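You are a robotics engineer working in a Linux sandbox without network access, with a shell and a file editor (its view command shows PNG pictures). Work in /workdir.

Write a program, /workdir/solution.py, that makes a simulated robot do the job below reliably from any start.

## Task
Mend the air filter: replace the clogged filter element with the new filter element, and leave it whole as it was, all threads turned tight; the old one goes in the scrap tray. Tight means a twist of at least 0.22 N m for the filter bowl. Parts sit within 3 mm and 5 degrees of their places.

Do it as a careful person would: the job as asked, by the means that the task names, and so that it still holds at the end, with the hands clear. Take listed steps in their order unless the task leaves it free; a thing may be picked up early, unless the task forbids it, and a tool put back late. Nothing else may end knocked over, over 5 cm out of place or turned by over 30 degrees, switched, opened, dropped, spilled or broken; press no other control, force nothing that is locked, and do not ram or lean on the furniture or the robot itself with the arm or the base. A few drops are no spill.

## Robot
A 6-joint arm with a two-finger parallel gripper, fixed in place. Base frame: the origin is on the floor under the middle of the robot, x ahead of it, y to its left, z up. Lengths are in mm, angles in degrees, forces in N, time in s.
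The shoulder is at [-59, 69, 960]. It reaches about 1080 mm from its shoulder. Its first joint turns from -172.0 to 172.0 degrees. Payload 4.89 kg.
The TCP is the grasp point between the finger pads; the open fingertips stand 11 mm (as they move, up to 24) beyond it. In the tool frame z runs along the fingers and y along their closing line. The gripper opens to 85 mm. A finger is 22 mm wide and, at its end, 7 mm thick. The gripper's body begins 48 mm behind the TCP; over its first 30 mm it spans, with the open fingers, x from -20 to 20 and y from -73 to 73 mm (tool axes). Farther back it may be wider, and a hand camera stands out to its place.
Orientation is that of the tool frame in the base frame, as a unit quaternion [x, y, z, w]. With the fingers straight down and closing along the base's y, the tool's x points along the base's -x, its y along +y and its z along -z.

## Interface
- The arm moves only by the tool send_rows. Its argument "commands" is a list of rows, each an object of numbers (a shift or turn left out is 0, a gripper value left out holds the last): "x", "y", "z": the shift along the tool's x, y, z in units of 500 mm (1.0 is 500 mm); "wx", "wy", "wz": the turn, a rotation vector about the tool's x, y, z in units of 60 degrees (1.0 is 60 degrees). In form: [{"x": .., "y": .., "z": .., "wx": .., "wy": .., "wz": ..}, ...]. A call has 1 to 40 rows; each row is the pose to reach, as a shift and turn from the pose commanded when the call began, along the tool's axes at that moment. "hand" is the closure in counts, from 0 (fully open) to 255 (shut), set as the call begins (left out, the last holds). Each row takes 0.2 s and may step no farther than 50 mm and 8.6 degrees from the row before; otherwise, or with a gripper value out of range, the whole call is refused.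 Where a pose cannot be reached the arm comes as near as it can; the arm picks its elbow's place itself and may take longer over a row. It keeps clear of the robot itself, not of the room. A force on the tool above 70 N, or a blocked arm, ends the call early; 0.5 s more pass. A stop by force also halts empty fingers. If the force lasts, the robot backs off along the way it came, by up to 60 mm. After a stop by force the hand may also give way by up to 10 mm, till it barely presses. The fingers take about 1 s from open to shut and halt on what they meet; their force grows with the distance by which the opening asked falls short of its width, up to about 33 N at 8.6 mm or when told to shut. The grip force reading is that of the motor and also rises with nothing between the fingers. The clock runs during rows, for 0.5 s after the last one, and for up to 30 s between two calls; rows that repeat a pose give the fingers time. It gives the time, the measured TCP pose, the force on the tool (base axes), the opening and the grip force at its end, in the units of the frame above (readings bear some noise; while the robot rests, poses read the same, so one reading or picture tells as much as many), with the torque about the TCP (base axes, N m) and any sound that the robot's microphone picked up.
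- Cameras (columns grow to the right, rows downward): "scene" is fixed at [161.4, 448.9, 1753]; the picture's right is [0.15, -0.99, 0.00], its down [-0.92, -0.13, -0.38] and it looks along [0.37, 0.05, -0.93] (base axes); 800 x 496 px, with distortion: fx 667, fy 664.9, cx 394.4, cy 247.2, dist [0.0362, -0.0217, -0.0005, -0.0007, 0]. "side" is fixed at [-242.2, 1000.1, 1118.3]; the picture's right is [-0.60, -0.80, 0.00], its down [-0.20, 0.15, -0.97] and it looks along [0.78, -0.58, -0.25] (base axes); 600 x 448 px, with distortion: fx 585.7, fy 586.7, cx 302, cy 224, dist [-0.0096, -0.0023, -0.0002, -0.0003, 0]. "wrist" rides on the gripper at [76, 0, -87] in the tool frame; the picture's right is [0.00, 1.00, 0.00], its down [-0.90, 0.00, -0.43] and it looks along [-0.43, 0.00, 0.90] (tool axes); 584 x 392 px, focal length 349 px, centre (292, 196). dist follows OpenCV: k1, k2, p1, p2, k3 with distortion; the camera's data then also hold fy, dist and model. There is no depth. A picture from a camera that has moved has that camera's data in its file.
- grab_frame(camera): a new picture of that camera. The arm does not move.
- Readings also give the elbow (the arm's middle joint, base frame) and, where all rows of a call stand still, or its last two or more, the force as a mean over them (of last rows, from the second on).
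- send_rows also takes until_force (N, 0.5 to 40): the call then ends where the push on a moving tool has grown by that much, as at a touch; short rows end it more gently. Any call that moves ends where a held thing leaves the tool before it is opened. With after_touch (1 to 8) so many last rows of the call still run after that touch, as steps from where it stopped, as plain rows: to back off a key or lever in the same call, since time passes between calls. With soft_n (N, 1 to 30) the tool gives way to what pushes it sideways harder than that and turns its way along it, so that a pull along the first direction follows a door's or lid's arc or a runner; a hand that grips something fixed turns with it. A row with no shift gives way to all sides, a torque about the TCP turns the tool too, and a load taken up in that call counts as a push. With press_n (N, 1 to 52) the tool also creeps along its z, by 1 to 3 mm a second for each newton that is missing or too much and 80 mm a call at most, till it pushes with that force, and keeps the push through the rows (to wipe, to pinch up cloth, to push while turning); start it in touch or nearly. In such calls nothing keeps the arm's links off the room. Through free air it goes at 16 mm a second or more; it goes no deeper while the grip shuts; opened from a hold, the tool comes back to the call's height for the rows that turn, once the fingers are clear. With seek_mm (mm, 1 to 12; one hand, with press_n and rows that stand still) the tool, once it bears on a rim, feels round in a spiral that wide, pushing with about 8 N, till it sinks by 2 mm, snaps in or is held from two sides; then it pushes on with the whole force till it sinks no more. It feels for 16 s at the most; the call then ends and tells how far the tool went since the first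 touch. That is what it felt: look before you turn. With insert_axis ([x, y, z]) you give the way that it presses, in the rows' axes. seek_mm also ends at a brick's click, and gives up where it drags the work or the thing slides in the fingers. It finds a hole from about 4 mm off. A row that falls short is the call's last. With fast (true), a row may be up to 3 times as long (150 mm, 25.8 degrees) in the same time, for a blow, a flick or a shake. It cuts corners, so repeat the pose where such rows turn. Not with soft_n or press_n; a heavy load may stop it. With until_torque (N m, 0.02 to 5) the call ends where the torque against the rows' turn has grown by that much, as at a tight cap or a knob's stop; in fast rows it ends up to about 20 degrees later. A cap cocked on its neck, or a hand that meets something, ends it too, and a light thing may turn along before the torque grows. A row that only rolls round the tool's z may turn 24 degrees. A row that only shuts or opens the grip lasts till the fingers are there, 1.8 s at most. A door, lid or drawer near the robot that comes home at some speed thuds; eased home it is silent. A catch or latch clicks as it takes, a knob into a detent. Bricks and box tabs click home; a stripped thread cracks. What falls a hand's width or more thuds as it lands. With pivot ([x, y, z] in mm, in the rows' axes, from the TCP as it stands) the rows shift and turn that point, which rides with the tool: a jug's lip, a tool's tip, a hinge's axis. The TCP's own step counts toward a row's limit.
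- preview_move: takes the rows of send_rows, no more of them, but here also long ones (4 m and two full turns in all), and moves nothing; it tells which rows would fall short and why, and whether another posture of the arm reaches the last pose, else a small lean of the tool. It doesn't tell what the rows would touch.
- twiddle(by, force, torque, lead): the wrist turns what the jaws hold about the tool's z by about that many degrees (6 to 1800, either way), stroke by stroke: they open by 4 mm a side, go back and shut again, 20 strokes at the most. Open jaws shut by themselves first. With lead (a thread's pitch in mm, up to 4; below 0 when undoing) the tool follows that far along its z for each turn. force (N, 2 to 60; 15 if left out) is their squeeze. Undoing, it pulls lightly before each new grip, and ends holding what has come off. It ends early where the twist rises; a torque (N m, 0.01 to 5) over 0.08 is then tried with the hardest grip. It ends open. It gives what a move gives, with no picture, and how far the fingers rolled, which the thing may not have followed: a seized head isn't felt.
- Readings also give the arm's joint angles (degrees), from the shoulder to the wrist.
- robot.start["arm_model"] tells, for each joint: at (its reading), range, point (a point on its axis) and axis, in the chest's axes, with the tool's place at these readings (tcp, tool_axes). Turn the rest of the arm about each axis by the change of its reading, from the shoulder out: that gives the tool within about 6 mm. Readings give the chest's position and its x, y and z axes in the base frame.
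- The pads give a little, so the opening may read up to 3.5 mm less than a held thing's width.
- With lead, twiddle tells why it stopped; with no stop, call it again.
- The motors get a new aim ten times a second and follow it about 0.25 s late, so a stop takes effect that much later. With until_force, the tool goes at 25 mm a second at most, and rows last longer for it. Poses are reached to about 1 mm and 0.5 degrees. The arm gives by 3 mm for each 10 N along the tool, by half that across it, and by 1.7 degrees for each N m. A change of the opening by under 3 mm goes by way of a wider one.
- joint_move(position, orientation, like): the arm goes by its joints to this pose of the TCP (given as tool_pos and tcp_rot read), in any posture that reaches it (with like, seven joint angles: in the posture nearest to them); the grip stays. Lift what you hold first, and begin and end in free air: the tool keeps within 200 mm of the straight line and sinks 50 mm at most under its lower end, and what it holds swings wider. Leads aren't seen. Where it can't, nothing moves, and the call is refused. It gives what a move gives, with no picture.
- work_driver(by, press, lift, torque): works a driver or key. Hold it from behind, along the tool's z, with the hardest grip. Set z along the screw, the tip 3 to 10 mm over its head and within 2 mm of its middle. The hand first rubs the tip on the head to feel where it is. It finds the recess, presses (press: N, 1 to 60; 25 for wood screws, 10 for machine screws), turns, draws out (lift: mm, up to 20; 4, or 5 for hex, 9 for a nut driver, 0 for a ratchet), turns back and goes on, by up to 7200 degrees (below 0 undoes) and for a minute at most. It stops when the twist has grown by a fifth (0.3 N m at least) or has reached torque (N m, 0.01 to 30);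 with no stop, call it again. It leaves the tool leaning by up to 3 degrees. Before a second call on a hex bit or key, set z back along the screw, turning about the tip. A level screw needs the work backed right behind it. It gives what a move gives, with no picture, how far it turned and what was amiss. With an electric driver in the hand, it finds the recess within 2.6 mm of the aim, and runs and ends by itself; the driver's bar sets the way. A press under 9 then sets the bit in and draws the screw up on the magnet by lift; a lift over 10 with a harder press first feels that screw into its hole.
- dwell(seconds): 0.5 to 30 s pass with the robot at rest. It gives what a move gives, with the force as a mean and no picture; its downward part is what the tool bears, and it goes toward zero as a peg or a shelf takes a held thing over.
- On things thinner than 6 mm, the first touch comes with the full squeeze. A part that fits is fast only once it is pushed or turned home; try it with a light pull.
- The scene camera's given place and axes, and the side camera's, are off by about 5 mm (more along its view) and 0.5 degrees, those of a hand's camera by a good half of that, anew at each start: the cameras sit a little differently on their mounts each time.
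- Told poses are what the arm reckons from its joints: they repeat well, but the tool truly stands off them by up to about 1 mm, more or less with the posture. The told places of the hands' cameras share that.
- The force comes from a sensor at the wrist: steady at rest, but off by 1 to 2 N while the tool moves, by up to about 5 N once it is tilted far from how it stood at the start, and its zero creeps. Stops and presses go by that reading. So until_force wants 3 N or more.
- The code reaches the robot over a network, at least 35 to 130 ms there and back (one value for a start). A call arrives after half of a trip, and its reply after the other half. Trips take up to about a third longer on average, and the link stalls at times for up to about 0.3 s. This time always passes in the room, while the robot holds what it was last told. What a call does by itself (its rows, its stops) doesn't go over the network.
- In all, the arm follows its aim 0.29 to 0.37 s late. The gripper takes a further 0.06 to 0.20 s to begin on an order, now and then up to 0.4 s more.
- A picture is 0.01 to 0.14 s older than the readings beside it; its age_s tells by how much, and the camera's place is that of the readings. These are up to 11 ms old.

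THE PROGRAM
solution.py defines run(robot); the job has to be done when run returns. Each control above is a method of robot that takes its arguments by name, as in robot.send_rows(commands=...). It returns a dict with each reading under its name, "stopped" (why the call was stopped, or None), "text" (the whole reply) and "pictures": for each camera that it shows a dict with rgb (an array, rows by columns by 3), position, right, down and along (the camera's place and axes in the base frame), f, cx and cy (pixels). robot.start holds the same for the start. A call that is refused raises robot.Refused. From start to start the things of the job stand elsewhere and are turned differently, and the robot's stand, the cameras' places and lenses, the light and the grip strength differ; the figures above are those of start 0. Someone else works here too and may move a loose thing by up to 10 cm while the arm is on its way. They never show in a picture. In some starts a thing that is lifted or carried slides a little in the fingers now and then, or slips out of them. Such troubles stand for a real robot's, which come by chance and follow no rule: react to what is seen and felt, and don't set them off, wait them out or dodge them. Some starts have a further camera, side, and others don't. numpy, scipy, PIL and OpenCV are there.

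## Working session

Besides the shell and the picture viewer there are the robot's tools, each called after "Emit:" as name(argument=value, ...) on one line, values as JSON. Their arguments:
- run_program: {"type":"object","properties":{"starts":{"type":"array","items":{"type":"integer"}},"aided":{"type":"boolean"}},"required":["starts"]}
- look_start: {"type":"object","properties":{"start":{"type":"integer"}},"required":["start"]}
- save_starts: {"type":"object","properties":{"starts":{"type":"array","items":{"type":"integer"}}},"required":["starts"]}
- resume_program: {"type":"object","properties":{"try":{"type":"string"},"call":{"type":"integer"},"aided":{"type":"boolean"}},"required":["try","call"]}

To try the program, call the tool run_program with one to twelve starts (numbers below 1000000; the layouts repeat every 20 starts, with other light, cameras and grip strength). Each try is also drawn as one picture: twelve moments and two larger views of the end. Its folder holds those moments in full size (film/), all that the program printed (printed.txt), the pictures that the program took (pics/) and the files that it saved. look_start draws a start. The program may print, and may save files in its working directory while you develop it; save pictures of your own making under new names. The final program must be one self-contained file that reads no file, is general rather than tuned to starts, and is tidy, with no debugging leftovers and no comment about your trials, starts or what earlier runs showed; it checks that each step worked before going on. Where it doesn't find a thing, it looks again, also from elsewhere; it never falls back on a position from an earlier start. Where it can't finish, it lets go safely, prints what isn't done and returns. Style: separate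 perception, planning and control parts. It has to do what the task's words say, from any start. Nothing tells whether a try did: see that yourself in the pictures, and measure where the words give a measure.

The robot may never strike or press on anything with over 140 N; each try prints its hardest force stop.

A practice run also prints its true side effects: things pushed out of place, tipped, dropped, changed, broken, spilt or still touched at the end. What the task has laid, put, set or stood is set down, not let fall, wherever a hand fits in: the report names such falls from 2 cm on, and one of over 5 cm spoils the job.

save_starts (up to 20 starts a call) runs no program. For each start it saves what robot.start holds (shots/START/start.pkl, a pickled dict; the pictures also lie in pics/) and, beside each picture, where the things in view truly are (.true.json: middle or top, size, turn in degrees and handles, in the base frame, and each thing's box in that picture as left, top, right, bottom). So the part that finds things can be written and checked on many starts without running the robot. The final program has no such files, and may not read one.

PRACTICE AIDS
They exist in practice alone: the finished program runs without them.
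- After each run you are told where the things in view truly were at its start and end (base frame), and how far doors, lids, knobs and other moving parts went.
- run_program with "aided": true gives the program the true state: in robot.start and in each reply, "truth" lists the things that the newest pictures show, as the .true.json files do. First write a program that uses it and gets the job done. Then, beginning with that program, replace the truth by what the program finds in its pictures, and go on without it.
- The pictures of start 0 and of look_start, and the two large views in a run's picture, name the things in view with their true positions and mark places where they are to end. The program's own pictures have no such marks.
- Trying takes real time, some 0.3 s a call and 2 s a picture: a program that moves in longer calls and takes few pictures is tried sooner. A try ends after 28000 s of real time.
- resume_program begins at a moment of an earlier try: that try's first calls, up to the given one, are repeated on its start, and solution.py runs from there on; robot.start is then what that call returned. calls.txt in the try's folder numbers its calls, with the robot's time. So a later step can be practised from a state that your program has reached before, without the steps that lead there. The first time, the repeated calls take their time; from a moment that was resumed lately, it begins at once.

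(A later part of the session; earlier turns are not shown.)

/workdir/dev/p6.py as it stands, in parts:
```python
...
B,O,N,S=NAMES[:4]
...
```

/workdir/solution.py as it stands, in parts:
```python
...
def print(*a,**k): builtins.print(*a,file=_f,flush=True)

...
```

```bash
cd /workdir; cat > dev/data.py <<'E'
import pickle,glob,cv2,numpy as np
def load(d):
    L=pickle.load(open(d+'/log.pkl','rb'))
    for l in L:
        l['pic']['rgb']=cv2.imdecode(l['pic']['rgb'],1)
        l['T']={}
        for t in l.get('truth',[]):
            if 'centre' in t or t['name'] not in l['T']: l['T'][t['name']]=t
    return L
def run_of(s): return sorted(glob.glob(f'/workdir/runs/00[89]_start{s}')+glob.glob(f'/workdir/runs/010_start{s}'))[0]
def get(L,tag,k=0): return [l for l in L if l['tag']==tag][k]
def sheet(ims,cols,out='/workdir/pics/m.png',scale=1):
    ims=[cv2.resize(np.ascontiguousarray(i),None,fx=scale,fy=scale,interpolation=cv2.INTER_CUBIC if scale>1 else cv2.INTER_AREA) for i in ims]
    h=max(i.shape[0] for i in ims); w=max(i.shape[1] for i in ims)
    ims=[cv2.copyMakeBorder(i,0,h-i.shape[0],0,w-i.shape[1],0) for i in ims]
    while len(ims)%cols: ims.append(np.zeros_like(ims[0]))
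    cv2.imwrite(out,np.vstack([np.hstack(ims[i:i+cols]) for i in range(0,len(ims),cols)])[...,::-1])
E
cd dev; python - <<'E'
from data import *
tags=['overview','cal','cal','old_hover','new_hover','new_over','bowl2_carried','post','new_done','bowl2_on']
ims=[]
for s in range(20):
    L=load(run_of(s)); t=tags[s%10]
    ims.append(get(L,t,s%4+1 if t=='cal' else 0)['pic']['rgb'])
sheet(ims,4,scale=0.7)
E
```

```text
(no output)
```

View /workdir/pics/m.png

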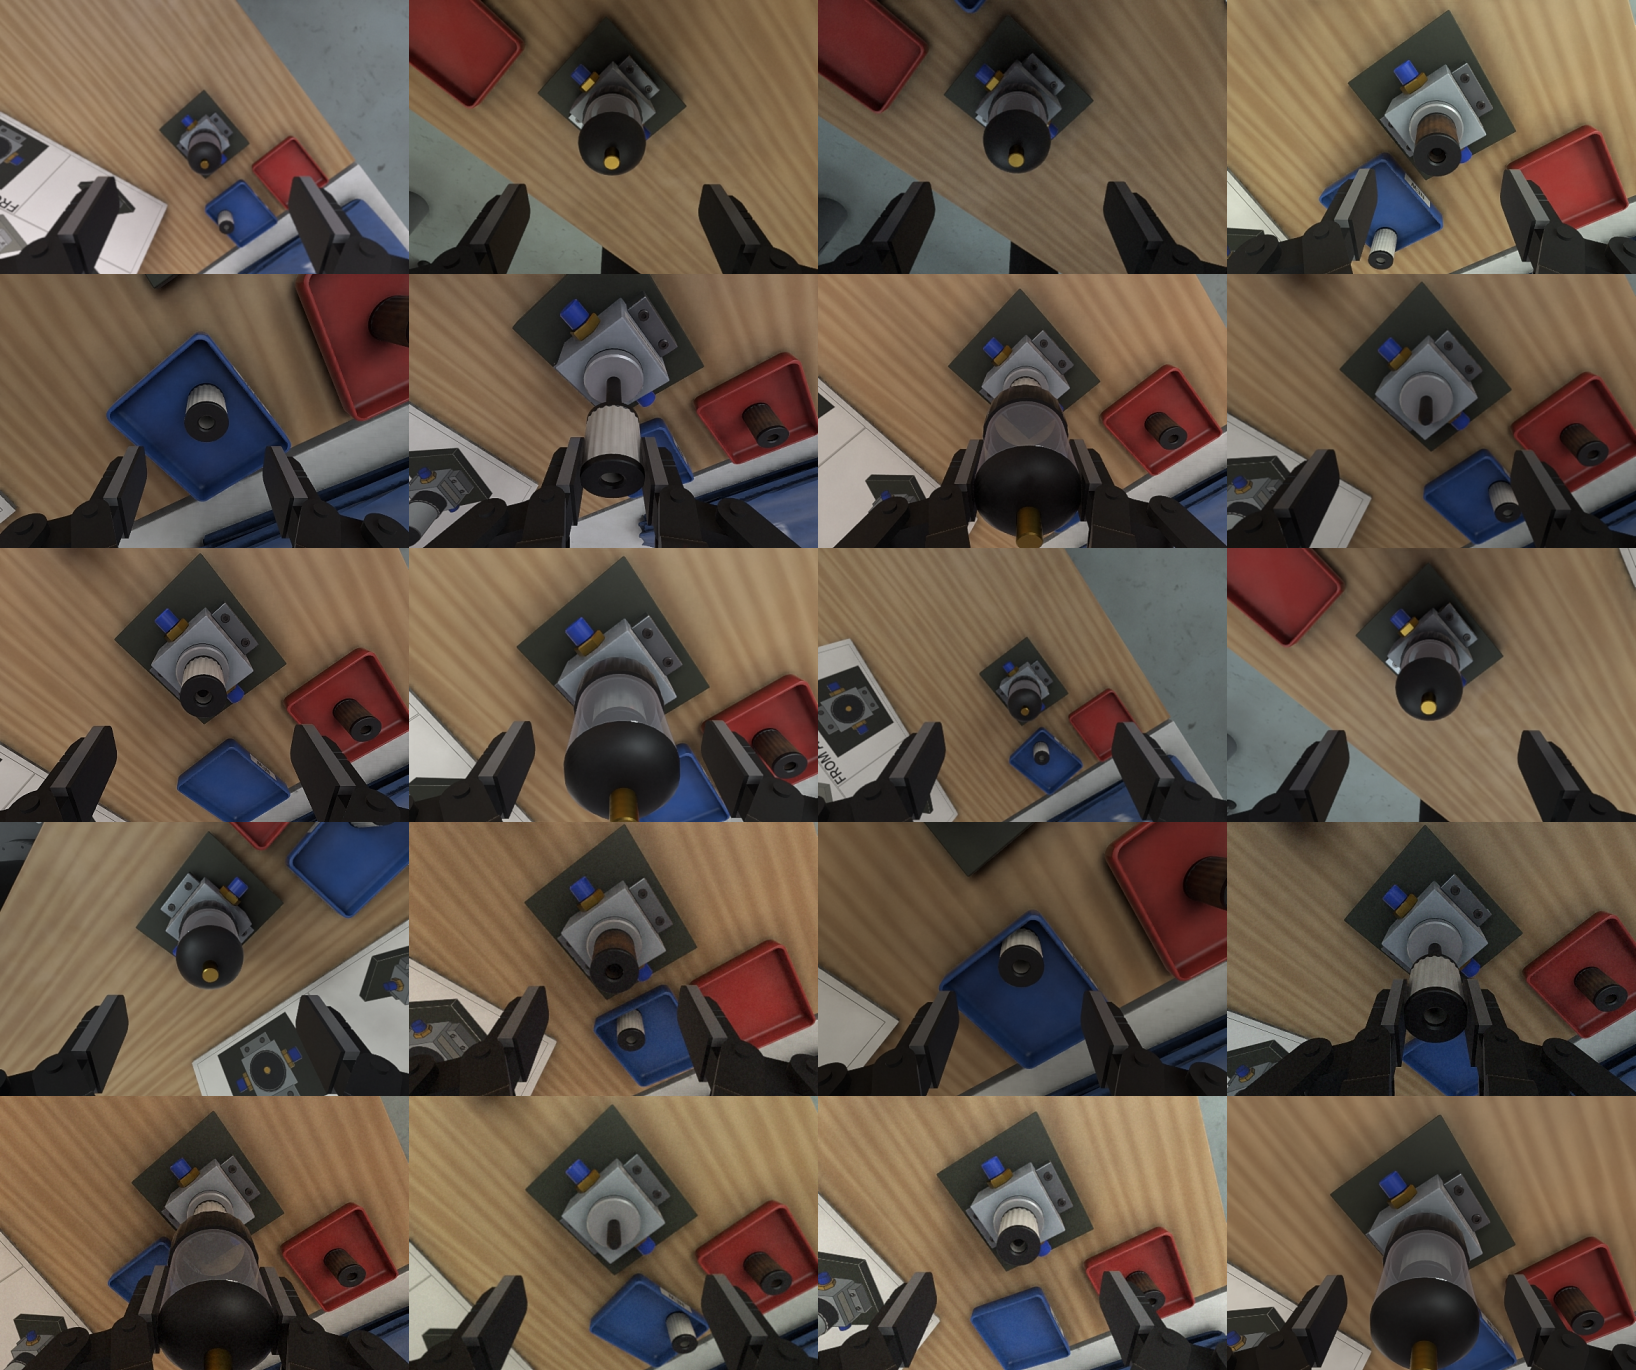

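```bash
cd /workdir/dev; python - <<'E'
from data import *
L=load(run_of(18)); 
def c(tag,k=0,x=292,y=200,h=130,w=100): 
    im=get(L,tag,k)['pic']['rgb']; y0=min(max(y-h,0),392-2*h); return (255*(im[y0:y0+2*h,x-w:x+w]/255.)**0.7).astype(np.uint8)
ims=[c('cal',3,y=170),c('bowl_parked',y=300),c('bowl2_carried',y=300),c('bowl2_hover',y=170),c('old_around',y=280),c('new_around',y=250),c('new_over',y=230),c('post',y=170)]
sheet(ims,4,scale=2)
E
```

```text
(no output)
```

View /workdir/pics/m.png

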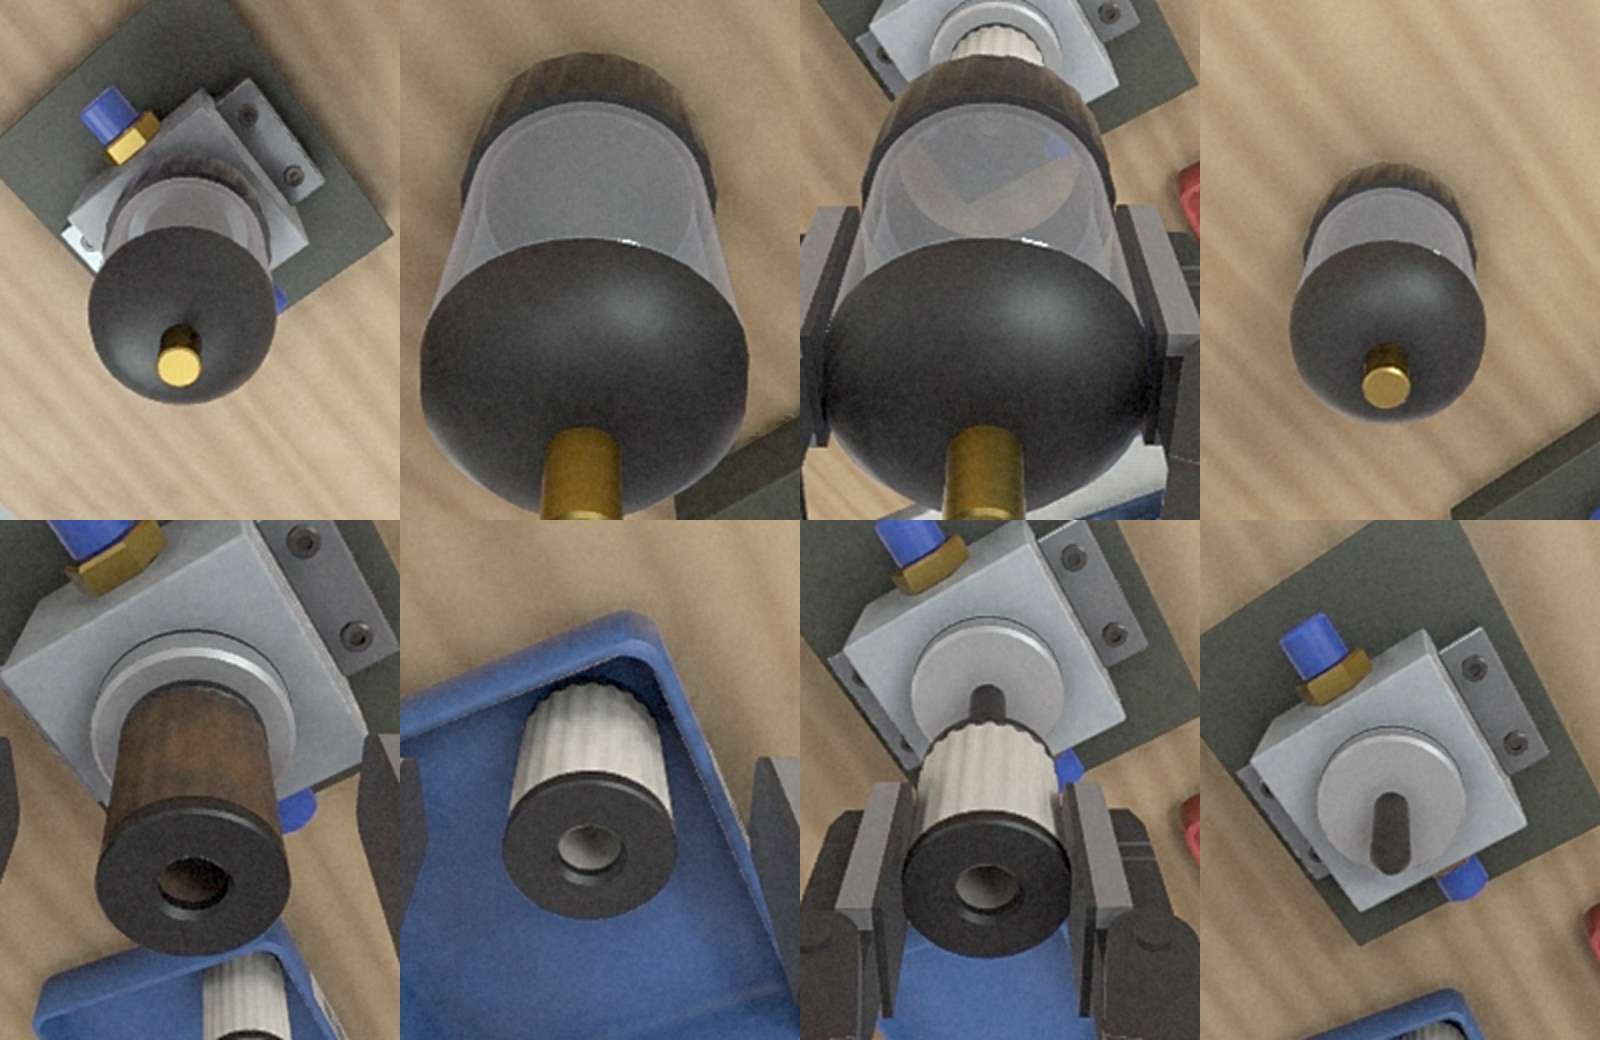

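```bash
mkdir -p /workdir/src; cd /workdir; cat > src/a_head.py <<'E'
"""Replace the clogged element of an air filter.

The bowl is unscrewed and stood on the bench, the clogged element is set down
in the scrap tray, the new one is put on the post, and the bowl is screwed
tight again.  Lengths are in mm, angles in degrees, forces in N.
"""
from dataclasses import dataclass, replace
from functools import cached_property

import cv2
import numpy as np
from scipy.optimize import least_squares
from scipy.spatial.transform import Rotation

UP = np.array([0.0, 0.0, 1.0])


def unit(v):
    return v / np.maximum(np.linalg.norm(v, axis=-1, keepdims=True), 1e-9)


def ramp(x, zero, one):
    return np.clip((x - zero) / (one - zero), 0.0, 1.0)


def wrap(angle):
    return (angle + 180.0) % 360.0 - 180.0


def level(heading):
    """The level unit vector with this heading."""
    return np.array([np.cos(np.radians(heading)), np.sin(np.radians(heading)), 0.0])


def heading_of(v):
    return float(np.degrees(np.arctan2(v[1], v[0])))


def apart(a, b):
    """Distance as seen from above."""
    return float(np.hypot(a[0] - b[0], a[1] - b[1]))


def at_height(point, z):
    return np.array([point[0], point[1], z], float)


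def turn_between(a, b):
    """The least rotation that takes direction a to direction b."""
    cross = np.cross(a, b)
    if np.linalg.norm(cross) < 1e-9 and np.dot(a, b) < 0:
        cross = 1e-9 * unit(np.cross(a, [0.6, 0.8, 0.1]))
    return Rotation.from_rotvec(unit(cross) * np.arctan2(np.linalg.norm(cross), np.dot(a, b)))


E
cat > src/b_see.py <<'E'
# ----------------------------------------------------------------------------
# Perception: pictures in, places of things out
# ----------------------------------------------------------------------------

WOOD = np.array([1.0, 0.78, 0.56])
BRIGHTNESS = {"dark": 0, "brown": 1, "brass": 2, "glass": 2, "metal": 3, "pale": 3}


def sample(image, uv):
    """Bilinear samples of an image at pixel places; zero outside it."""
    flat = np.nan_to_num(uv).reshape(-1, 2).astype(np.float32)
    count = len(flat)
    flat = np.pad(flat, ((0, -count % 1024 + 1024), (0, 0))).reshape(-1, 1024, 2)
    values = cv2.remap(image, flat, None, cv2.INTER_LINEAR)
    return values.reshape(-1, *image.shape[2:])[:count].reshape(*uv.shape[:-1], *image.shape[2:])


class Picture:
    """One picture with its camera's geometry and maps of the colours that matter."""

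    def __init__(self, data, mount=None, blind=()):
        self.data = data
        self.blind = blind
        self.place(np.zeros(6) if mount is None else mount)

    def place(self, mount):
        """Correct the camera's told place by a shift and a turn in its own axes."""
        axes = unit(np.array([self.data[k] for k in ("right", "down", "along")], float))
        self.eye = np.asarray(self.data["position"], float) + mount[:3] @ axes
        self.axes = Rotation.from_rotvec(mount[3:], degrees=True).as_matrix().T @ axes

    def project(self, points):
        d = self.data
        local = (points - self.eye) @ self.axes.T
        depth = np.maximum(local[..., 2], 1e-3)
        x, y = np.clip(local[..., 0] / depth, -2, 2), np.clip(local[..., 1] / depth, -2, 2)
        if d.get("dist") is not None:
            k1, k2, p1, p2, k3 = d["dist"]
            rr = np.minimum(x * x + y * y, 1.5)
            scale = 1 + rr * (k1 + rr * (k2 + rr * k3))
            x, y = (x * scale + 2 * p1 * x * y + p2 * (rr + 2 * x * x),
                    y * scale + 2 * p2 * x * y + p1 * (rr + 2 * y * y))
        return np.stack([d["f"] * x + d["cx"] - 0.5, d.get("fy", d["f"]) * y + d["cy"] - 0.5], -1)

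    @cached_property
    def clear(self):
        """One where the picture shows the room, zero on the robot's own fingers."""
        mask = np.ones(self.data["rgb"].shape[:2], np.uint8)
        for corners in self.blind:
            hull = cv2.convexHull(np.round(self.project(corners)).astype(np.int32))
            cv2.fillConvexPoly(mask, hull, 0)
        return mask.astype(np.float32)

    @cached_property
    def rgb(self):
        """The picture, balanced so that the wooden bench top has a standard colour."""
        rgb = cv2.GaussianBlur(np.asarray(self.data["rgb"], np.float32), (0, 0), 0.7) + 2.0
        r, g, b = rgb[::3, ::3].reshape(-1, 3).T
        wood = (r > 1.05 * g) & (r < 1.6 * g) & (g > 1.14 * b) & (g < 1.9 * b) & (r > 55)
        if wood.mean() < 0.03:
            return rgb / (1.2 * float(np.percentile(g, 80)))
        return (rgb * WOOD / np.median([r[wood], g[wood], b[wood]], axis=1)).astype(np.float32)

    @cached_property
    def colours(self):
        """For each material, how well each pixel fits it, from 0 to 1."""
        rgb = cv2.GaussianBlur(self.rgb, (0, 0), 0.8)
        r, g, b = np.moveaxis(rgb, 2, 0)
        light = rgb.mean(axis=2)
        warm, yellow = np.log(r / g), np.log(g / b)
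        grey = ramp(np.hypot(warm - 0.03, yellow - 0.02), 0.3, 0.18)
        return {
            "dark": ramp(light, 0.5, 0.33) * ramp(np.abs(warm), 0.6, 0.4) * ramp(yellow, -0.5, -0.3),
            "pale": ramp(light, 0.4, 0.6) * grey,
            "metal": ramp(light, 0.35, 0.5) * grey,
            "glass": ramp(light, 0.25, 0.4) * grey,
            "brown": ramp(light, 0.6, 0.45) * ramp(warm, 0.08, 0.2) * ramp(yellow, 0.0, 0.12),
            "brass": ramp(yellow, 0.42, 0.62) * ramp(warm, 0.6, 0.45),
            "red": ramp(warm, 0.5, 0.7) * ramp(yellow, 0.35, 0.2),
            "blue": ramp(warm, -0.15, -0.3) * ramp(yellow, -0.2, -0.35),
            "wood": ramp(np.hypot(warm - 0.25, yellow - 0.33), 0.24, 0.16) * ramp(light, 0.3, 0.42),
        }


@dataclass
class Pose:
    """Where a round part is: the middle of its foot, and its axis."""
    foot: np.ndarray
    axis: np.ndarray
    score: float = 0.0

    @cached_property
    def frame(self):
        return turn_between(UP, self.axis).as_matrix()

    @property
    def tilt(self):
        return float(np.degrees(np.arccos(np.clip(self.axis[2], -1, 1))))

    def along(self, height):
        return self.foot + height * self.axis

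    def to_world(self, points):
        return points @ self.frame.T + self.foot

    def to_local(self, points):
        return (points - self.foot) @ self.frame


class Shape:
    """A solid of revolution, given by its profile: (radius, height, material of the next band)."""

    CELL = 0.25

    def __init__(self, name, profile, tells):
        self.name, self.tells = name, tells
        self.corners = np.array([p[:2] for p in profile], float)
        self.materials = [p[2] for p in profile[:-1]]
        step = unit(np.diff(self.corners, axis=0))
        self.normals = np.stack([step[:, 1], -step[:, 0]], 1)
        self.radius, self.height = self.corners.max(axis=0)
        section = np.zeros((int(self.height / self.CELL) + 24, int(self.radius / self.CELL) + 24), np.uint8)
        cv2.fillPoly(section, [np.round(self.corners / self.CELL + [0, 8]).astype(np.int32)], 1)
        self.section = cv2.erode(section, np.ones((5, 5), np.uint8)) > 0

    @staticmethod
    def _ring(radius, height, angles):
        radius, height, angles = np.broadcast_arrays(radius, height, angles)
        return np.stack([radius * np.cos(angles), radius * np.sin(angles), height], -1)

    def _faces(self, band, points, angles, eye):
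        return (self._ring(*self.normals[band], angles) * unit(eye - points)).sum(-1)

    def _unhidden(self, points, eye):
        steps = np.geomspace(1.5, self.height + self.radius, 36)[:, None, None]
        ray = points + steps * unit(eye - points)
        col = np.minimum(np.hypot(ray[..., 0], ray[..., 1]) / self.CELL, self.section.shape[1] - 1)
        row = np.clip(ray[..., 2] / self.CELL + 8, 0, self.section.shape[0] - 1)
        return ~self.section[row.astype(int), col.astype(int)].any(axis=0)

    @cached_property
    def _skin(self):
        """Points spread evenly over the bands whose colour tells the part."""
        rows = []
        for band, material in enumerate(self.materials):
            if material in self.tells:
                a, b = self.corners[band:band + 2]
                gap = 2.0 if max(a[0], b[0]) < 7 else self.radius / 5
                count = int(np.linalg.norm(b - a) / gap + 0.5)
                for share in (np.arange(count) + 0.5) / max(count, 1):
                    radius, height = a + share * (b - a)
                    angles = np.linspace(0, 2 * np.pi, int(2 * np.pi * radius / gap) + 1, endpoint=False) + height
                    rows.append((self._ring(radius, height, angles), self._ring(*self.normals[band], angles),
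                                 np.full(len(angles), self.tells.index(material))))
        return [np.concatenate(part) for part in zip(*rows)]

    def skin(self, eye):
        """The surface points that an eye sees, for each telling material."""
        points, normals, kinds = self._skin
        front = (normals * unit(eye - points)).sum(-1) > 0.15
        points, kinds = points[front], kinds[front]
        seen = self._unhidden(points, eye)
        return {m: points[seen & (kinds == k)] for k, m in enumerate(self.tells)}

    def outline(self, eye):
        """The edges that an eye sees: point, direction, way into the part, sign of the step outward."""
        rows = []

        def add(points, tangents, inward, sign):
            rows.append((points, tangents, inward, np.full(len(points), sign)))

        against_room = {"dark": 1, "brass": -1}
        for band, material in enumerate(self.materials):
            (r0, z0), (r1, z1) = self.corners[band:band + 2]
            nr, nz = self.normals[band]
            if material and nr > 0.05:
                count = int(np.hypot(r1 - r0, z1 - z0) / 1.5) + 1
                share = (np.arange(count) + 0.5) / count
                radius, height = r0 + share * (r1 - r0), z0 + share * (z1 - z0)
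                cosine = (nr * r0 + nz * (z0 - eye[2])) / (nr * max(np.hypot(eye[0], eye[1]), 1e-6))
                for side in (-1, 1) if abs(cosine) < 1 else ():
                    angles = np.full(count, np.arctan2(eye[1], eye[0]) + side * np.arccos(cosine))
                    add(self._ring(radius, height, angles), self._ring(r1 - r0, z1 - z0, angles),
                        -self._ring(nr, nz, angles), against_room.get(material, 0))
            if band == 0 or not (material and self.materials[band - 1]):
                continue
            before = self.materials[band - 1]
            angles = np.linspace(0, 2 * np.pi, int(24 + 3 * r0), endpoint=False)
            points = self._ring(r0, z0, angles)
            tangents = self._ring(1.0, 0.0, angles + np.pi / 2)
            first, second = (self._faces(b, points, angles, eye) > 0 for b in (band - 1, band))
            pr, pz = self.normals[band - 1]
            if pr * nz - pz * nr > 0.01:
                inward = -self._ring(pr + nr, pz + nz, angles)
                for seen, shown in ((first & ~second, before), (second & ~first, material)):
                    add(points[seen], tangents[seen], inward[seen], against_room.get(shown, 0))
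            if BRIGHTNESS[before] != BRIGHTNESS[material]:
                seen = first & second
                add(points[seen], tangents[seen], self._ring(r1 - r0, z1 - z0, angles)[seen],
                    np.sign(BRIGHTNESS[before] - BRIGHTNESS[material]))
        points, tangents, inward, signs = (np.concatenate(part) for part in zip(*rows))
        seen = self._unhidden(points, eye)
        return points[seen], unit(tangents[seen]), unit(inward[seen]), signs[seen]


def find_edges(picture, shape, pose, reach):
    """Pair points of the part's outline with the colour steps that lie within reach (pixels)."""
    points, tangents, inward, signs = shape.outline(pose.to_local(picture.eye))
    uv, ahead, inside = (picture.project(pose.to_world(points + d)) for d in (0, 0.2 * tangents, 0.2 * inward))
    seen = sample(picture.clear, uv) > 0.99
    points, signs, uv, run, inside = points[seen], signs[seen], uv[seen], unit(ahead - uv)[seen], inside[seen]
    normals = run[:, ::-1] * [1, -1]
    normals *= np.where(((inside - uv) * normals).sum(1) > 0, -1, 1)[:, None]
    offsets = np.arange(-reach - 1.5, reach + 1.51, 0.5)
    line = uv[:, None] + offsets[:, None] * normals[:, None]
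    profile = sum(sample(picture.rgb, line + shift * run[:, None]) for shift in (-1.2, 0, 1.2)) / 3
    step = profile[:, 4:] - profile[:, :-4]
    offsets = offsets[2:-2]
    strength = np.linalg.norm(step, axis=2) * (signs[:, None] * step.sum(2) >= 0)
    before, middle, after = strength[:, :-2], strength[:, 1:-1], strength[:, 2:]
    peaks = np.sqrt(middle) * (middle >= before) * (middle > after)
    best = np.argmax(peaks * np.exp(-0.7 * (offsets[1:-1] / reach) ** 2), axis=1)
    before, middle, after, peak = (x[np.arange(len(best)), best] for x in (before, middle, after, peaks))
    fine = np.clip((after - before) / np.maximum(2 * middle - before - after, 1e-6) / 4, -0.25, 0.25)
    found = uv + (offsets[1:-1][best] + fine)[:, None] * normals
    return points, normals, found, ramp(peak ** 2, 0.03, 0.15)


def fit(shape, pictures, start, shift, tilt=0.0, mount=None, reaches=(7, 4, 2.5, 2)):
    """Fit a part's outline to the pictures; shift and tilt tell how far it may be from the start.

    Given a mount, that correction of the camera's place is fitted too, in place.
    """
    spread = np.r_[np.broadcast_to(shift, 3), tilt, tilt, [0.0] * 6 if mount is None else [3.0] * 3 + [0.4] * 3]
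    free = spread > 0
    values = np.r_[np.zeros(5), np.zeros(6) if mount is None else mount]

    def pose_at(x):
        values[free] = x
        if mount is not None:
            mount[:] = values[5:]
            for picture in pictures:
                picture.place(mount)
        axis = start.frame @ unit(np.r_[np.radians(values[3:5]), 1.0])
        return Pose(start.foot + values[:3] + shape.height / 2 * (start.axis - axis), axis)

    def misses(pose, edges):
        return np.concatenate([((p.project(pose.to_world(points)) - found) * normals).sum(1)
                               for p, (points, normals, found, _) in zip(pictures, edges)])

    def residuals(x, edges, weights, scale):
        miss = misses(pose_at(x), edges) / scale
        return np.r_[weights * miss / (1 + miss * miss) ** 0.4, x / spread[free]]

    pose = pose_at(values[free])
    for reach in reaches:
        edges = [find_edges(p, shape, pose, reach) for p in pictures]
        weights = np.concatenate([e[3] for e in edges])
        if weights.sum() < 10:
            return replace(start, score=0.0)
        pose = pose_at(least_squares(residuals, values[free], args=(edges, np.sqrt(weights), reach / 3),
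                                     x_scale=spread[free], max_nfev=12, ftol=1e-4).x)
    support = weights * ramp(np.abs(misses(pose, edges)), 1.6, 0.8)
    return replace(pose, score=float(support.sum() / max(len(support), 40)))


E
cat > dev/geom.py <<'E'
import sys; sys.path.insert(0,'/workdir/dev')
exec(open('/workdir/src/a_head.py').read()); exec(open('/workdir/src/b_see.py').read())
from data import *
def bowl(rc=26.7,hc=18,rb=25,hd=64,ht=82,rt=5,top=94):
    dome=[(rb*np.cos(a),hd+(ht-hd)*np.sin(a),'dark') for a in np.linspace(0,np.arccos(rt/rb),7)]
    return Shape('bowl',[(0,0,'dark'),(rc,0,'dark'),(rc,hc,'dark'),(rb,hc,'glass')]+dome[:-1]+[(rt,dome[-1][1],'brass'),(rt,top,'brass'),(0,top,None)],['dark','brass'])
def elem(m='pale',r=15,hc=3,rp=14.4,ri=5.5,h=40):
    return Shape('e',[(ri,0,'dark'),(r,0,'dark'),(r,hc,'dark'),(rp,hc,m),(rp,h-hc,'dark'),(r,h-hc,'dark'),(r,h,'dark'),(ri,h,'dark'),(ri,h-hc,m),(ri,hc,'dark'),(ri,0,None)],['dark',m])
def post(rb=21,hb=10,rp=4.8,h0=41,rt=2.5,h=44):
    return Shape('p',[(0,0,None),(rb,0,'metal'),(rb,hb,'metal'),(rp,hb,'dark'),(rp,h0,'dark'),(rt,h,'dark'),(0,h,None)],['dark','metal'])
def draw(pic,shape,pose,S=3,half=(110,130),edges=True):
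    im=cv2.resize((255*np.clip(pic.rgb*0.7,0,1)**0.7).astype(np.uint8),None,fx=S,fy=S,interpolation=cv2.INTER_CUBIC)
    pts,n,f,w=find_edges(pic,shape,pose,2.5); uv=pic.project(pose.to_world(pts))
    for a,b,c in zip(uv,f,w):
        cv2.circle(im,tuple(np.round((a+.5)*S-.5).astype(int)),1,(0,255,0) if c>.5 and np.linalg.norm(a-b)<1 else (255,0,0),-1)
    c=np.round(pic.project(pose.along(shape.height*.6))*S).astype(int); hx,hy=half[0]*S,half[1]*S
    x0=int(np.clip(c[0]-hx,0,im.shape[1]-2*hx)); y0=int(np.clip(c[1]-hy,0,im.shape[0]-2*hy))
    return im[y0:y0+2*hy,x0:x0+2*hx]
def tp(l,n,h): return Pose(np.array(l['T'][n]['centre'],float)-[0,0,h/2],UP)
if __name__=='__main__':
    L=load(run_of(18)); B=bowl()
    cal=[l for l in L if l['tag']=='cal']; pics=[Picture(l['pic']) for l in cal]; m=np.zeros(6)
    p=fit(B,pics,tp(cal[0],'filter bowl',94),5,mount=m,reaches=(12,9,7,4,2.5,2)); print(p,m)
    ims=[draw(pics[3],B,p,2)]
    for tag,n,S in (('bowl_parked','filter bowl',B),('bowl2_carried','filter bowl',B),('bowl2_hover','filter bowl',B),('old_around','clogged filter element',elem('brown')),('new_around','new filter element',elem()),('new_over','new filter element',elem()),('post','filter stand',post())):
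        l=get(L,tag); pic=Picture(l['pic'],m); t=tp(l,n,S.height if n!='filter stand' else -16)
        q=fit(S,[pic],t,3); print(tag,np.round(q.foot-t.foot,2),round(q.score,2)); ims.append(draw(pic,S,q,2))
    sheet(ims,4)
E
cd dev; time python geom.py
```

```text
Pose(foot=array([389.52873276, 555.70670212, 799.01761678]), axis=array([0., 0., 1.]), score=0.7628258144955635) [ 1.658877   -4.90684542 -4.86279874 -0.82643967  0.2682191   0.01685798]
bowl_parked [-0.67 -0.53  1.07] 0.65
bowl2_carried [-1.19 -0.58  0.78] 0.62
bowl2_hover [-0.14  0.43 -1.55] 0.77
old_around [-3.06 -3.62  5.16] 0.44
new_around [-1.27 -1.51 -1.5 ] 0.69
new_over [-1.46 -1.31 -2.46] 0.68
post [-1.15 -0.41 -3.5 ] 0.9
real	0m1.017s
user	0m1.298s
sys	0m0.080s
```

View /workdir/pics/m.png

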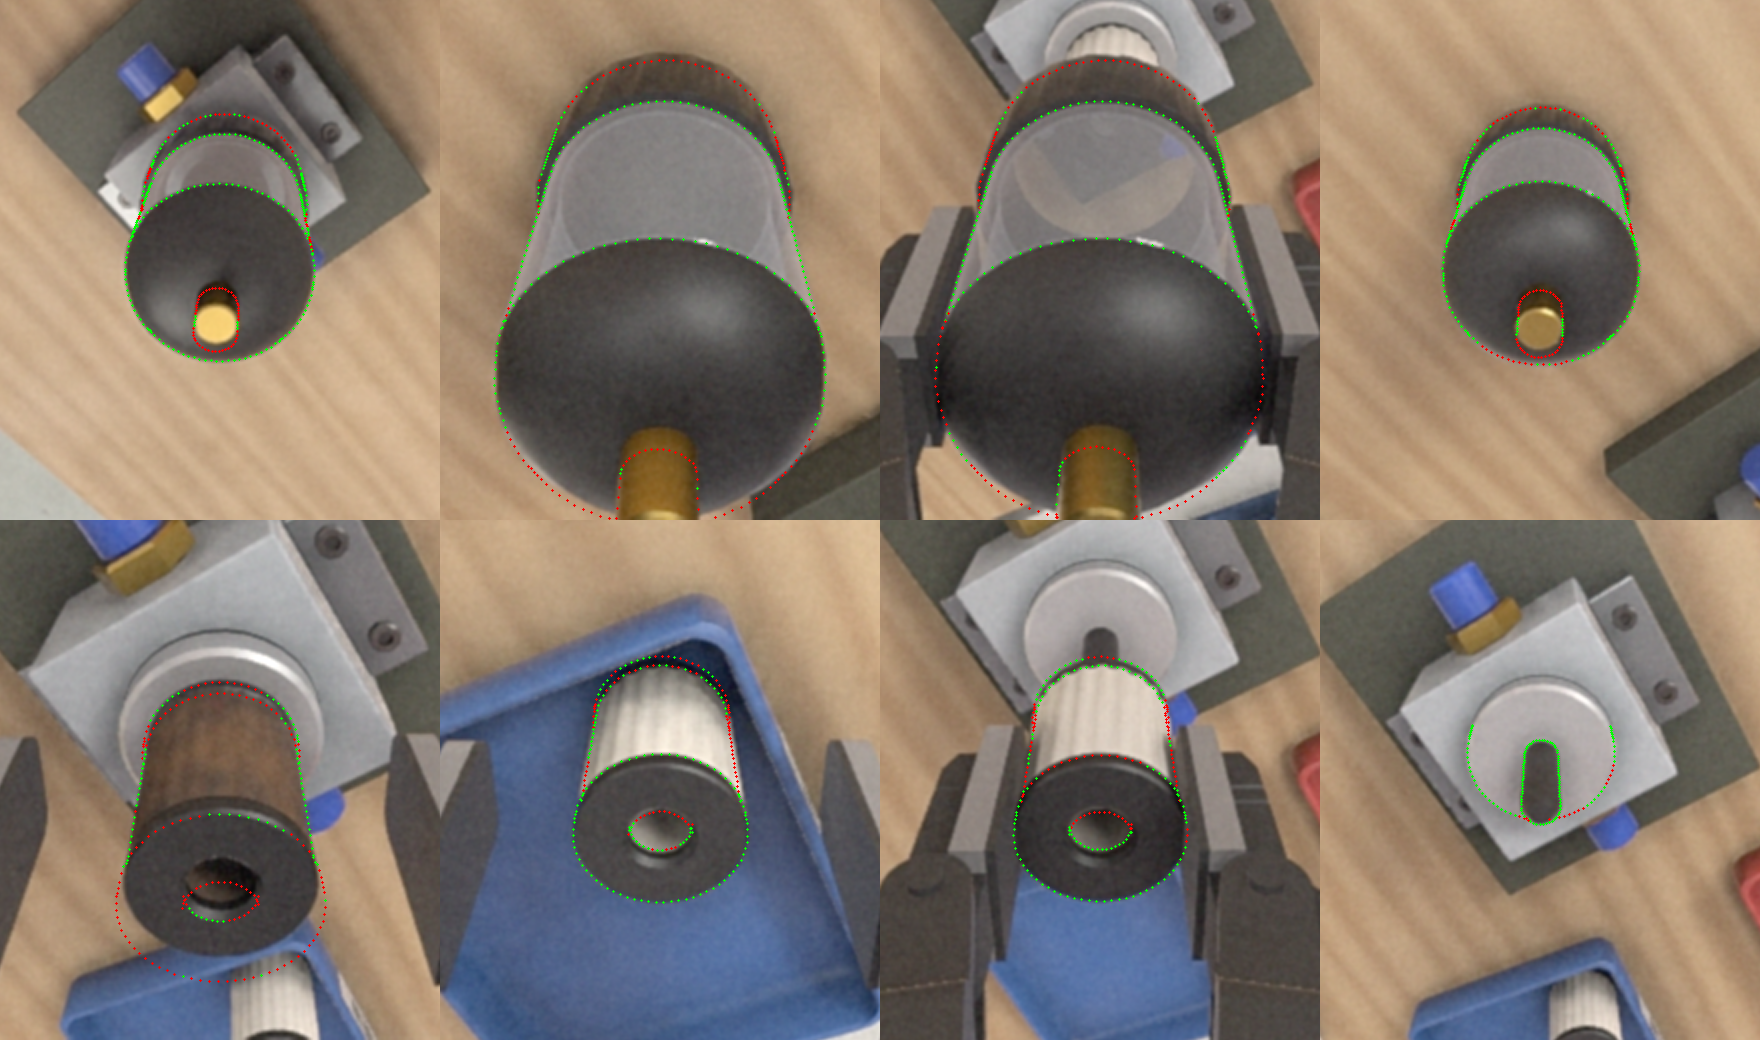

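```bash
cd /workdir; cat > dev/tune.py <<'E'
from geom import *
import json,os
P0=dict(rc=27,hc=18,rc0=27,rb=25,hd=63,d1=68,d2=72.5,d3=76,d4=78.5,d5=80,rt=4.9,top=93, er=15,eh=3,eh0=3,erp=14,eri=5.3,erc=6.3,eco=.6,brp=14,pb=21,pc=1.3,rp=4.7,ph0=41,prt=2.5,ph=44)
if os.path.exists('P.json'): P0.update(json.load(open('P.json')))
def shapes(P):
    g=type('g',(),P)
    B=Shape('b',[(0,0,'dark'),(g.rc0,0,'dark'),(g.rc,g.hc,'dark'),(g.rb,g.hc,'glass'),(g.rb,g.hd,'dark'),(24,g.d1,'dark'),(21.5,g.d2,'dark'),(17.5,g.d3,'dark'),(12,g.d4,'dark'),(g.rt,g.d5,'brass'),(g.rt,g.top,'brass'),(0,g.top,None)],['dark','brass'])
    def E(m,rp): return Shape('e',[(g.eri,0,'dark'),(g.er-g.eco,0,'dark'),(g.er,g.eco,'dark'),(g.er,g.eh0,'dark'),(rp,g.eh0,m),(rp,40-g.eh,'dark'),(g.er,40-g.eh,'dark'),(g.er,40-g.eco,'dark'),(g.er-g.eco,40,'dark'),(g.erc,40,'dark'),(g.eri,40-g.erc+g.eri,'dark'),(g.eri,40-g.eh,m),(g.eri,g.eh0,'dark'),(g.eri,0,None)],['dark',m])
    S=Shape('p',[(0,0,None),(g.pb,0,'metal'),(g.pb,10-g.pc,'metal'),(g.pb-g.pc,10,'metal'),(g.rp,10,'dark'),(g.rp,g.ph0,'dark'),(g.prt,g.ph,'dark'),(0,g.ph,None)],['dark','metal'])
    return dict(B=B,N=E('pale',g.erp),O=E('brown',g.brp),S=S)
NM=dict(B='filter bowl',N='new filter element',O='clogged filter element',S='filter stand')
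def items(L):
    out=[]
    for l in L:
        t=l['tag']
        for k,tags,z,exact in (('B',('cal','bowl_hover','end'),800,1),('B',('bowl_parked','bowl2_hover','bowl2_around'),740,0),('B',('bowl2_on',),806,1),('O',('old_hover','old_around','old_high'),810,1),('N',('new_hover','new_around'),744,0),('N',('new_done',),810,1),('S',('post',),800,1)):
            if t in tags and NM[k] in l['T']: out.append((k,l,np.array([*l['T'][NM[k]]['centre'][:2],z],float),exact))
    return out
if __name__=='__main__':
    starts=[1,2,3,4,7,9,10,12,14,18]; keys=list(P0); D=[]
    for s in starts:
        L=load(run_of(s)); it=items(L); m=np.zeros(6); SH=shapes(P0)
        cal=[i for i in it if i[1]['tag']=='cal']
        fit(SH['B'],[Picture(i[1]['pic']) for i in cal],Pose(cal[0][2],UP),0.7,mount=m,reaches=(14,10,7,4,2.5))
        D.append([m,[[k,Picture(l['pic'],m),f,ex,np.zeros(3)] for k,l,f,ex in it]])
    P=dict(P0)
    for reach in eval(sys.argv[1]):
        SH=shapes(P); dC={k:np.stack([(shapes({**P,q:P[q]+.01})[k].corners-SH[k].corners)/.01 for q in keys]) for k in SH}
        n=len(keys)+sum(6+3*len(d[1]) for d in D); H=np.zeros((n,n)); g=np.zeros(n); col=len(keys); sup={k:[] for k in SH}
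        for m,its in D:
            mc=col; col+=6
            for j,sg in enumerate([4]*3+[.5]*3): H[mc+j,mc+j]+=1/sg**2; g[mc+j]+=m[j]/sg**2
            for k,pic,f,ex,off in its:
                pic.place(m); S=SH[k]; pose=Pose(f+off,UP); pts,nr,fo,w=find_edges(pic,S,pose,reach)
                res=lambda p: ((pic.project(p)-fo)*nr).sum(1); W=pts+f+off; r0=res(W)
                Jp=np.stack([(res(W+e*.01)-r0)/.01 for e in np.eye(3)],1)
                Jm=[]
                for e in np.eye(6): pic.place(m+e*.01); Jm.append((res(W)-r0)/.01)
                pic.place(m)
                rz=np.stack([np.hypot(pts[:,0],pts[:,1]),pts[:,2]],1); a=S.corners[:-1]; d=np.diff(S.corners,axis=0)
                t=np.clip(((rz[:,None]-a)*d).sum(2)/(d*d).sum(1),0,1); b=np.linalg.norm(a+t[...,None]*d-rz[:,None],axis=2).argmin(1); t=t[np.arange(len(b)),b]
                dd=dC[k][:,b]*(1-t)[:,None]+dC[k][:,b+1]*t[:,None]
                Jr=(Jp[:,:2]*unit(pts[:,:2])).sum(1); Jg=(dd[...,0]*Jr+dd[...,1]*Jp[:,2]).T
                J=np.hstack([Jg,np.stack(Jm,1),Jp]); idx=np.r_[np.arange(len(keys)),mc+np.arange(6),col+np.arange(3)]
                ww=w/(1+(r0/(reach/3))**2)**2*.5
                H[np.ix_(idx,idx)]+=J.T@(J*ww[:,None]); g[idx]+=J.T@(ww*r0)
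                for j,sg in enumerate([.3 if ex else .5]*2+[.25]): H[col+j,col+j]+=1/sg**2; g[col+j]+=off[j]/sg**2
                col+=3; sup[k].append((w*ramp(abs(r0),1.6,.8)).mean())
        H[np.arange(len(keys)),np.arange(len(keys))]+=20
        x=-np.linalg.solve(H,g)*1.3; col=len(keys)
        for q,v in zip(keys,x): P[q]=float(P[q]+v)
        for q in ('eco','pc'): P[q]=max(P[q],.2)
        P['erc']=max(P['erc'],P['eri']+.2)
        for m,its in D:
            m+=x[col:col+6]; col+=6
            for i in its: i[4]+=x[col:col+3]; col+=3
    print({k:round(np.mean(v),3) for k,v in sup.items()}); print({k:round(v,2) for k,v in P.items()})
    for s,(m,its) in zip(starts,D): print(s,np.round(m,2))
    for k in SH: o=np.array([i[4] for m,its in D for i in its if i[0]==k]); print(k,o.mean(0).round(2),o.std(0).round(2))
    json.dump(P,open('P.json','w'))
    its=D[-1][1]; sheet([draw(its[j][1],SH[its[j][0]],Pose(its[j][2]+its[j][4],UP),2) for j in (3,6,8,9,10,11,12,16)],4)
E
cd dev; time python tune.py "[10]*4+[7]*6+[5]*6+[3]*10+[2]*8"
```

```text
{'B': np.float64(0.833), 'N': np.float64(0.799), 'O': np.float64(0.689), 'S': np.float64(0.936)}
{'rc': 26.81, 'hc': 21.79, 'rc0': 26.47, 'rb': 24.48, 'hd': 67.92, 'd1': 71.55, 'd2': 74.71, 'd3': 78.81, 'd4': 78.5, 'd5': 81.85, 'rt': 4.83, 'top': 93.73, 'er': 14.93, 'eh': 3.5, 'eh0': 4.84, 'erp': 14.84, 'eri': 5.71, 'erc': 7.21, 'eco': 0.47, 'brp': 14.77, 'pb': 20.83, 'pc': 0.85, 'rp': 4.82, 'ph0': 39.38, 'prt': 3.04, 'ph': 43.45}
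1 [-1.1  -3.48 -0.1   0.14  0.12  0.08]
2 [ 1.2  -2.86 -0.33 -0.23  0.13  0.06]
3 [-3.42 -0.32 -0.45 -0.08 -0.3  -0.1 ]
4 [-0.89 -2.43 -0.46 -0.05  0.25  0.15]
7 [ 2.83 -0.31  2.11 -0.41  0.08  0.13]
9 [-3.21  1.29 -2.3  -0.16  0.22  0.23]
10 [-3.1   0.32 -2.2  -0.35  0.03  0.25]
12 [-3.37  0.86 -1.05 -0.4  -0.16 -0.03]
14 [ 0.66 -0.97  5.35 -0.46  0.21 -0.14]
18 [ 1.48 -1.13 -4.84 -0.35  0.24  0.07]
B [-0.1   0.07 -0.01] [0.35 0.4  0.08]
N [-0.06  0.06  0.02] [0.25 0.37 0.07]
O [-0.15  0.01 -0.  ] [0.19 0.25 0.07]
S [-0.12  0.11  0.02] [0.21 0.22 0.06]
real	0m29.766s
user	0m31.618s
sys	0m0.698s
```

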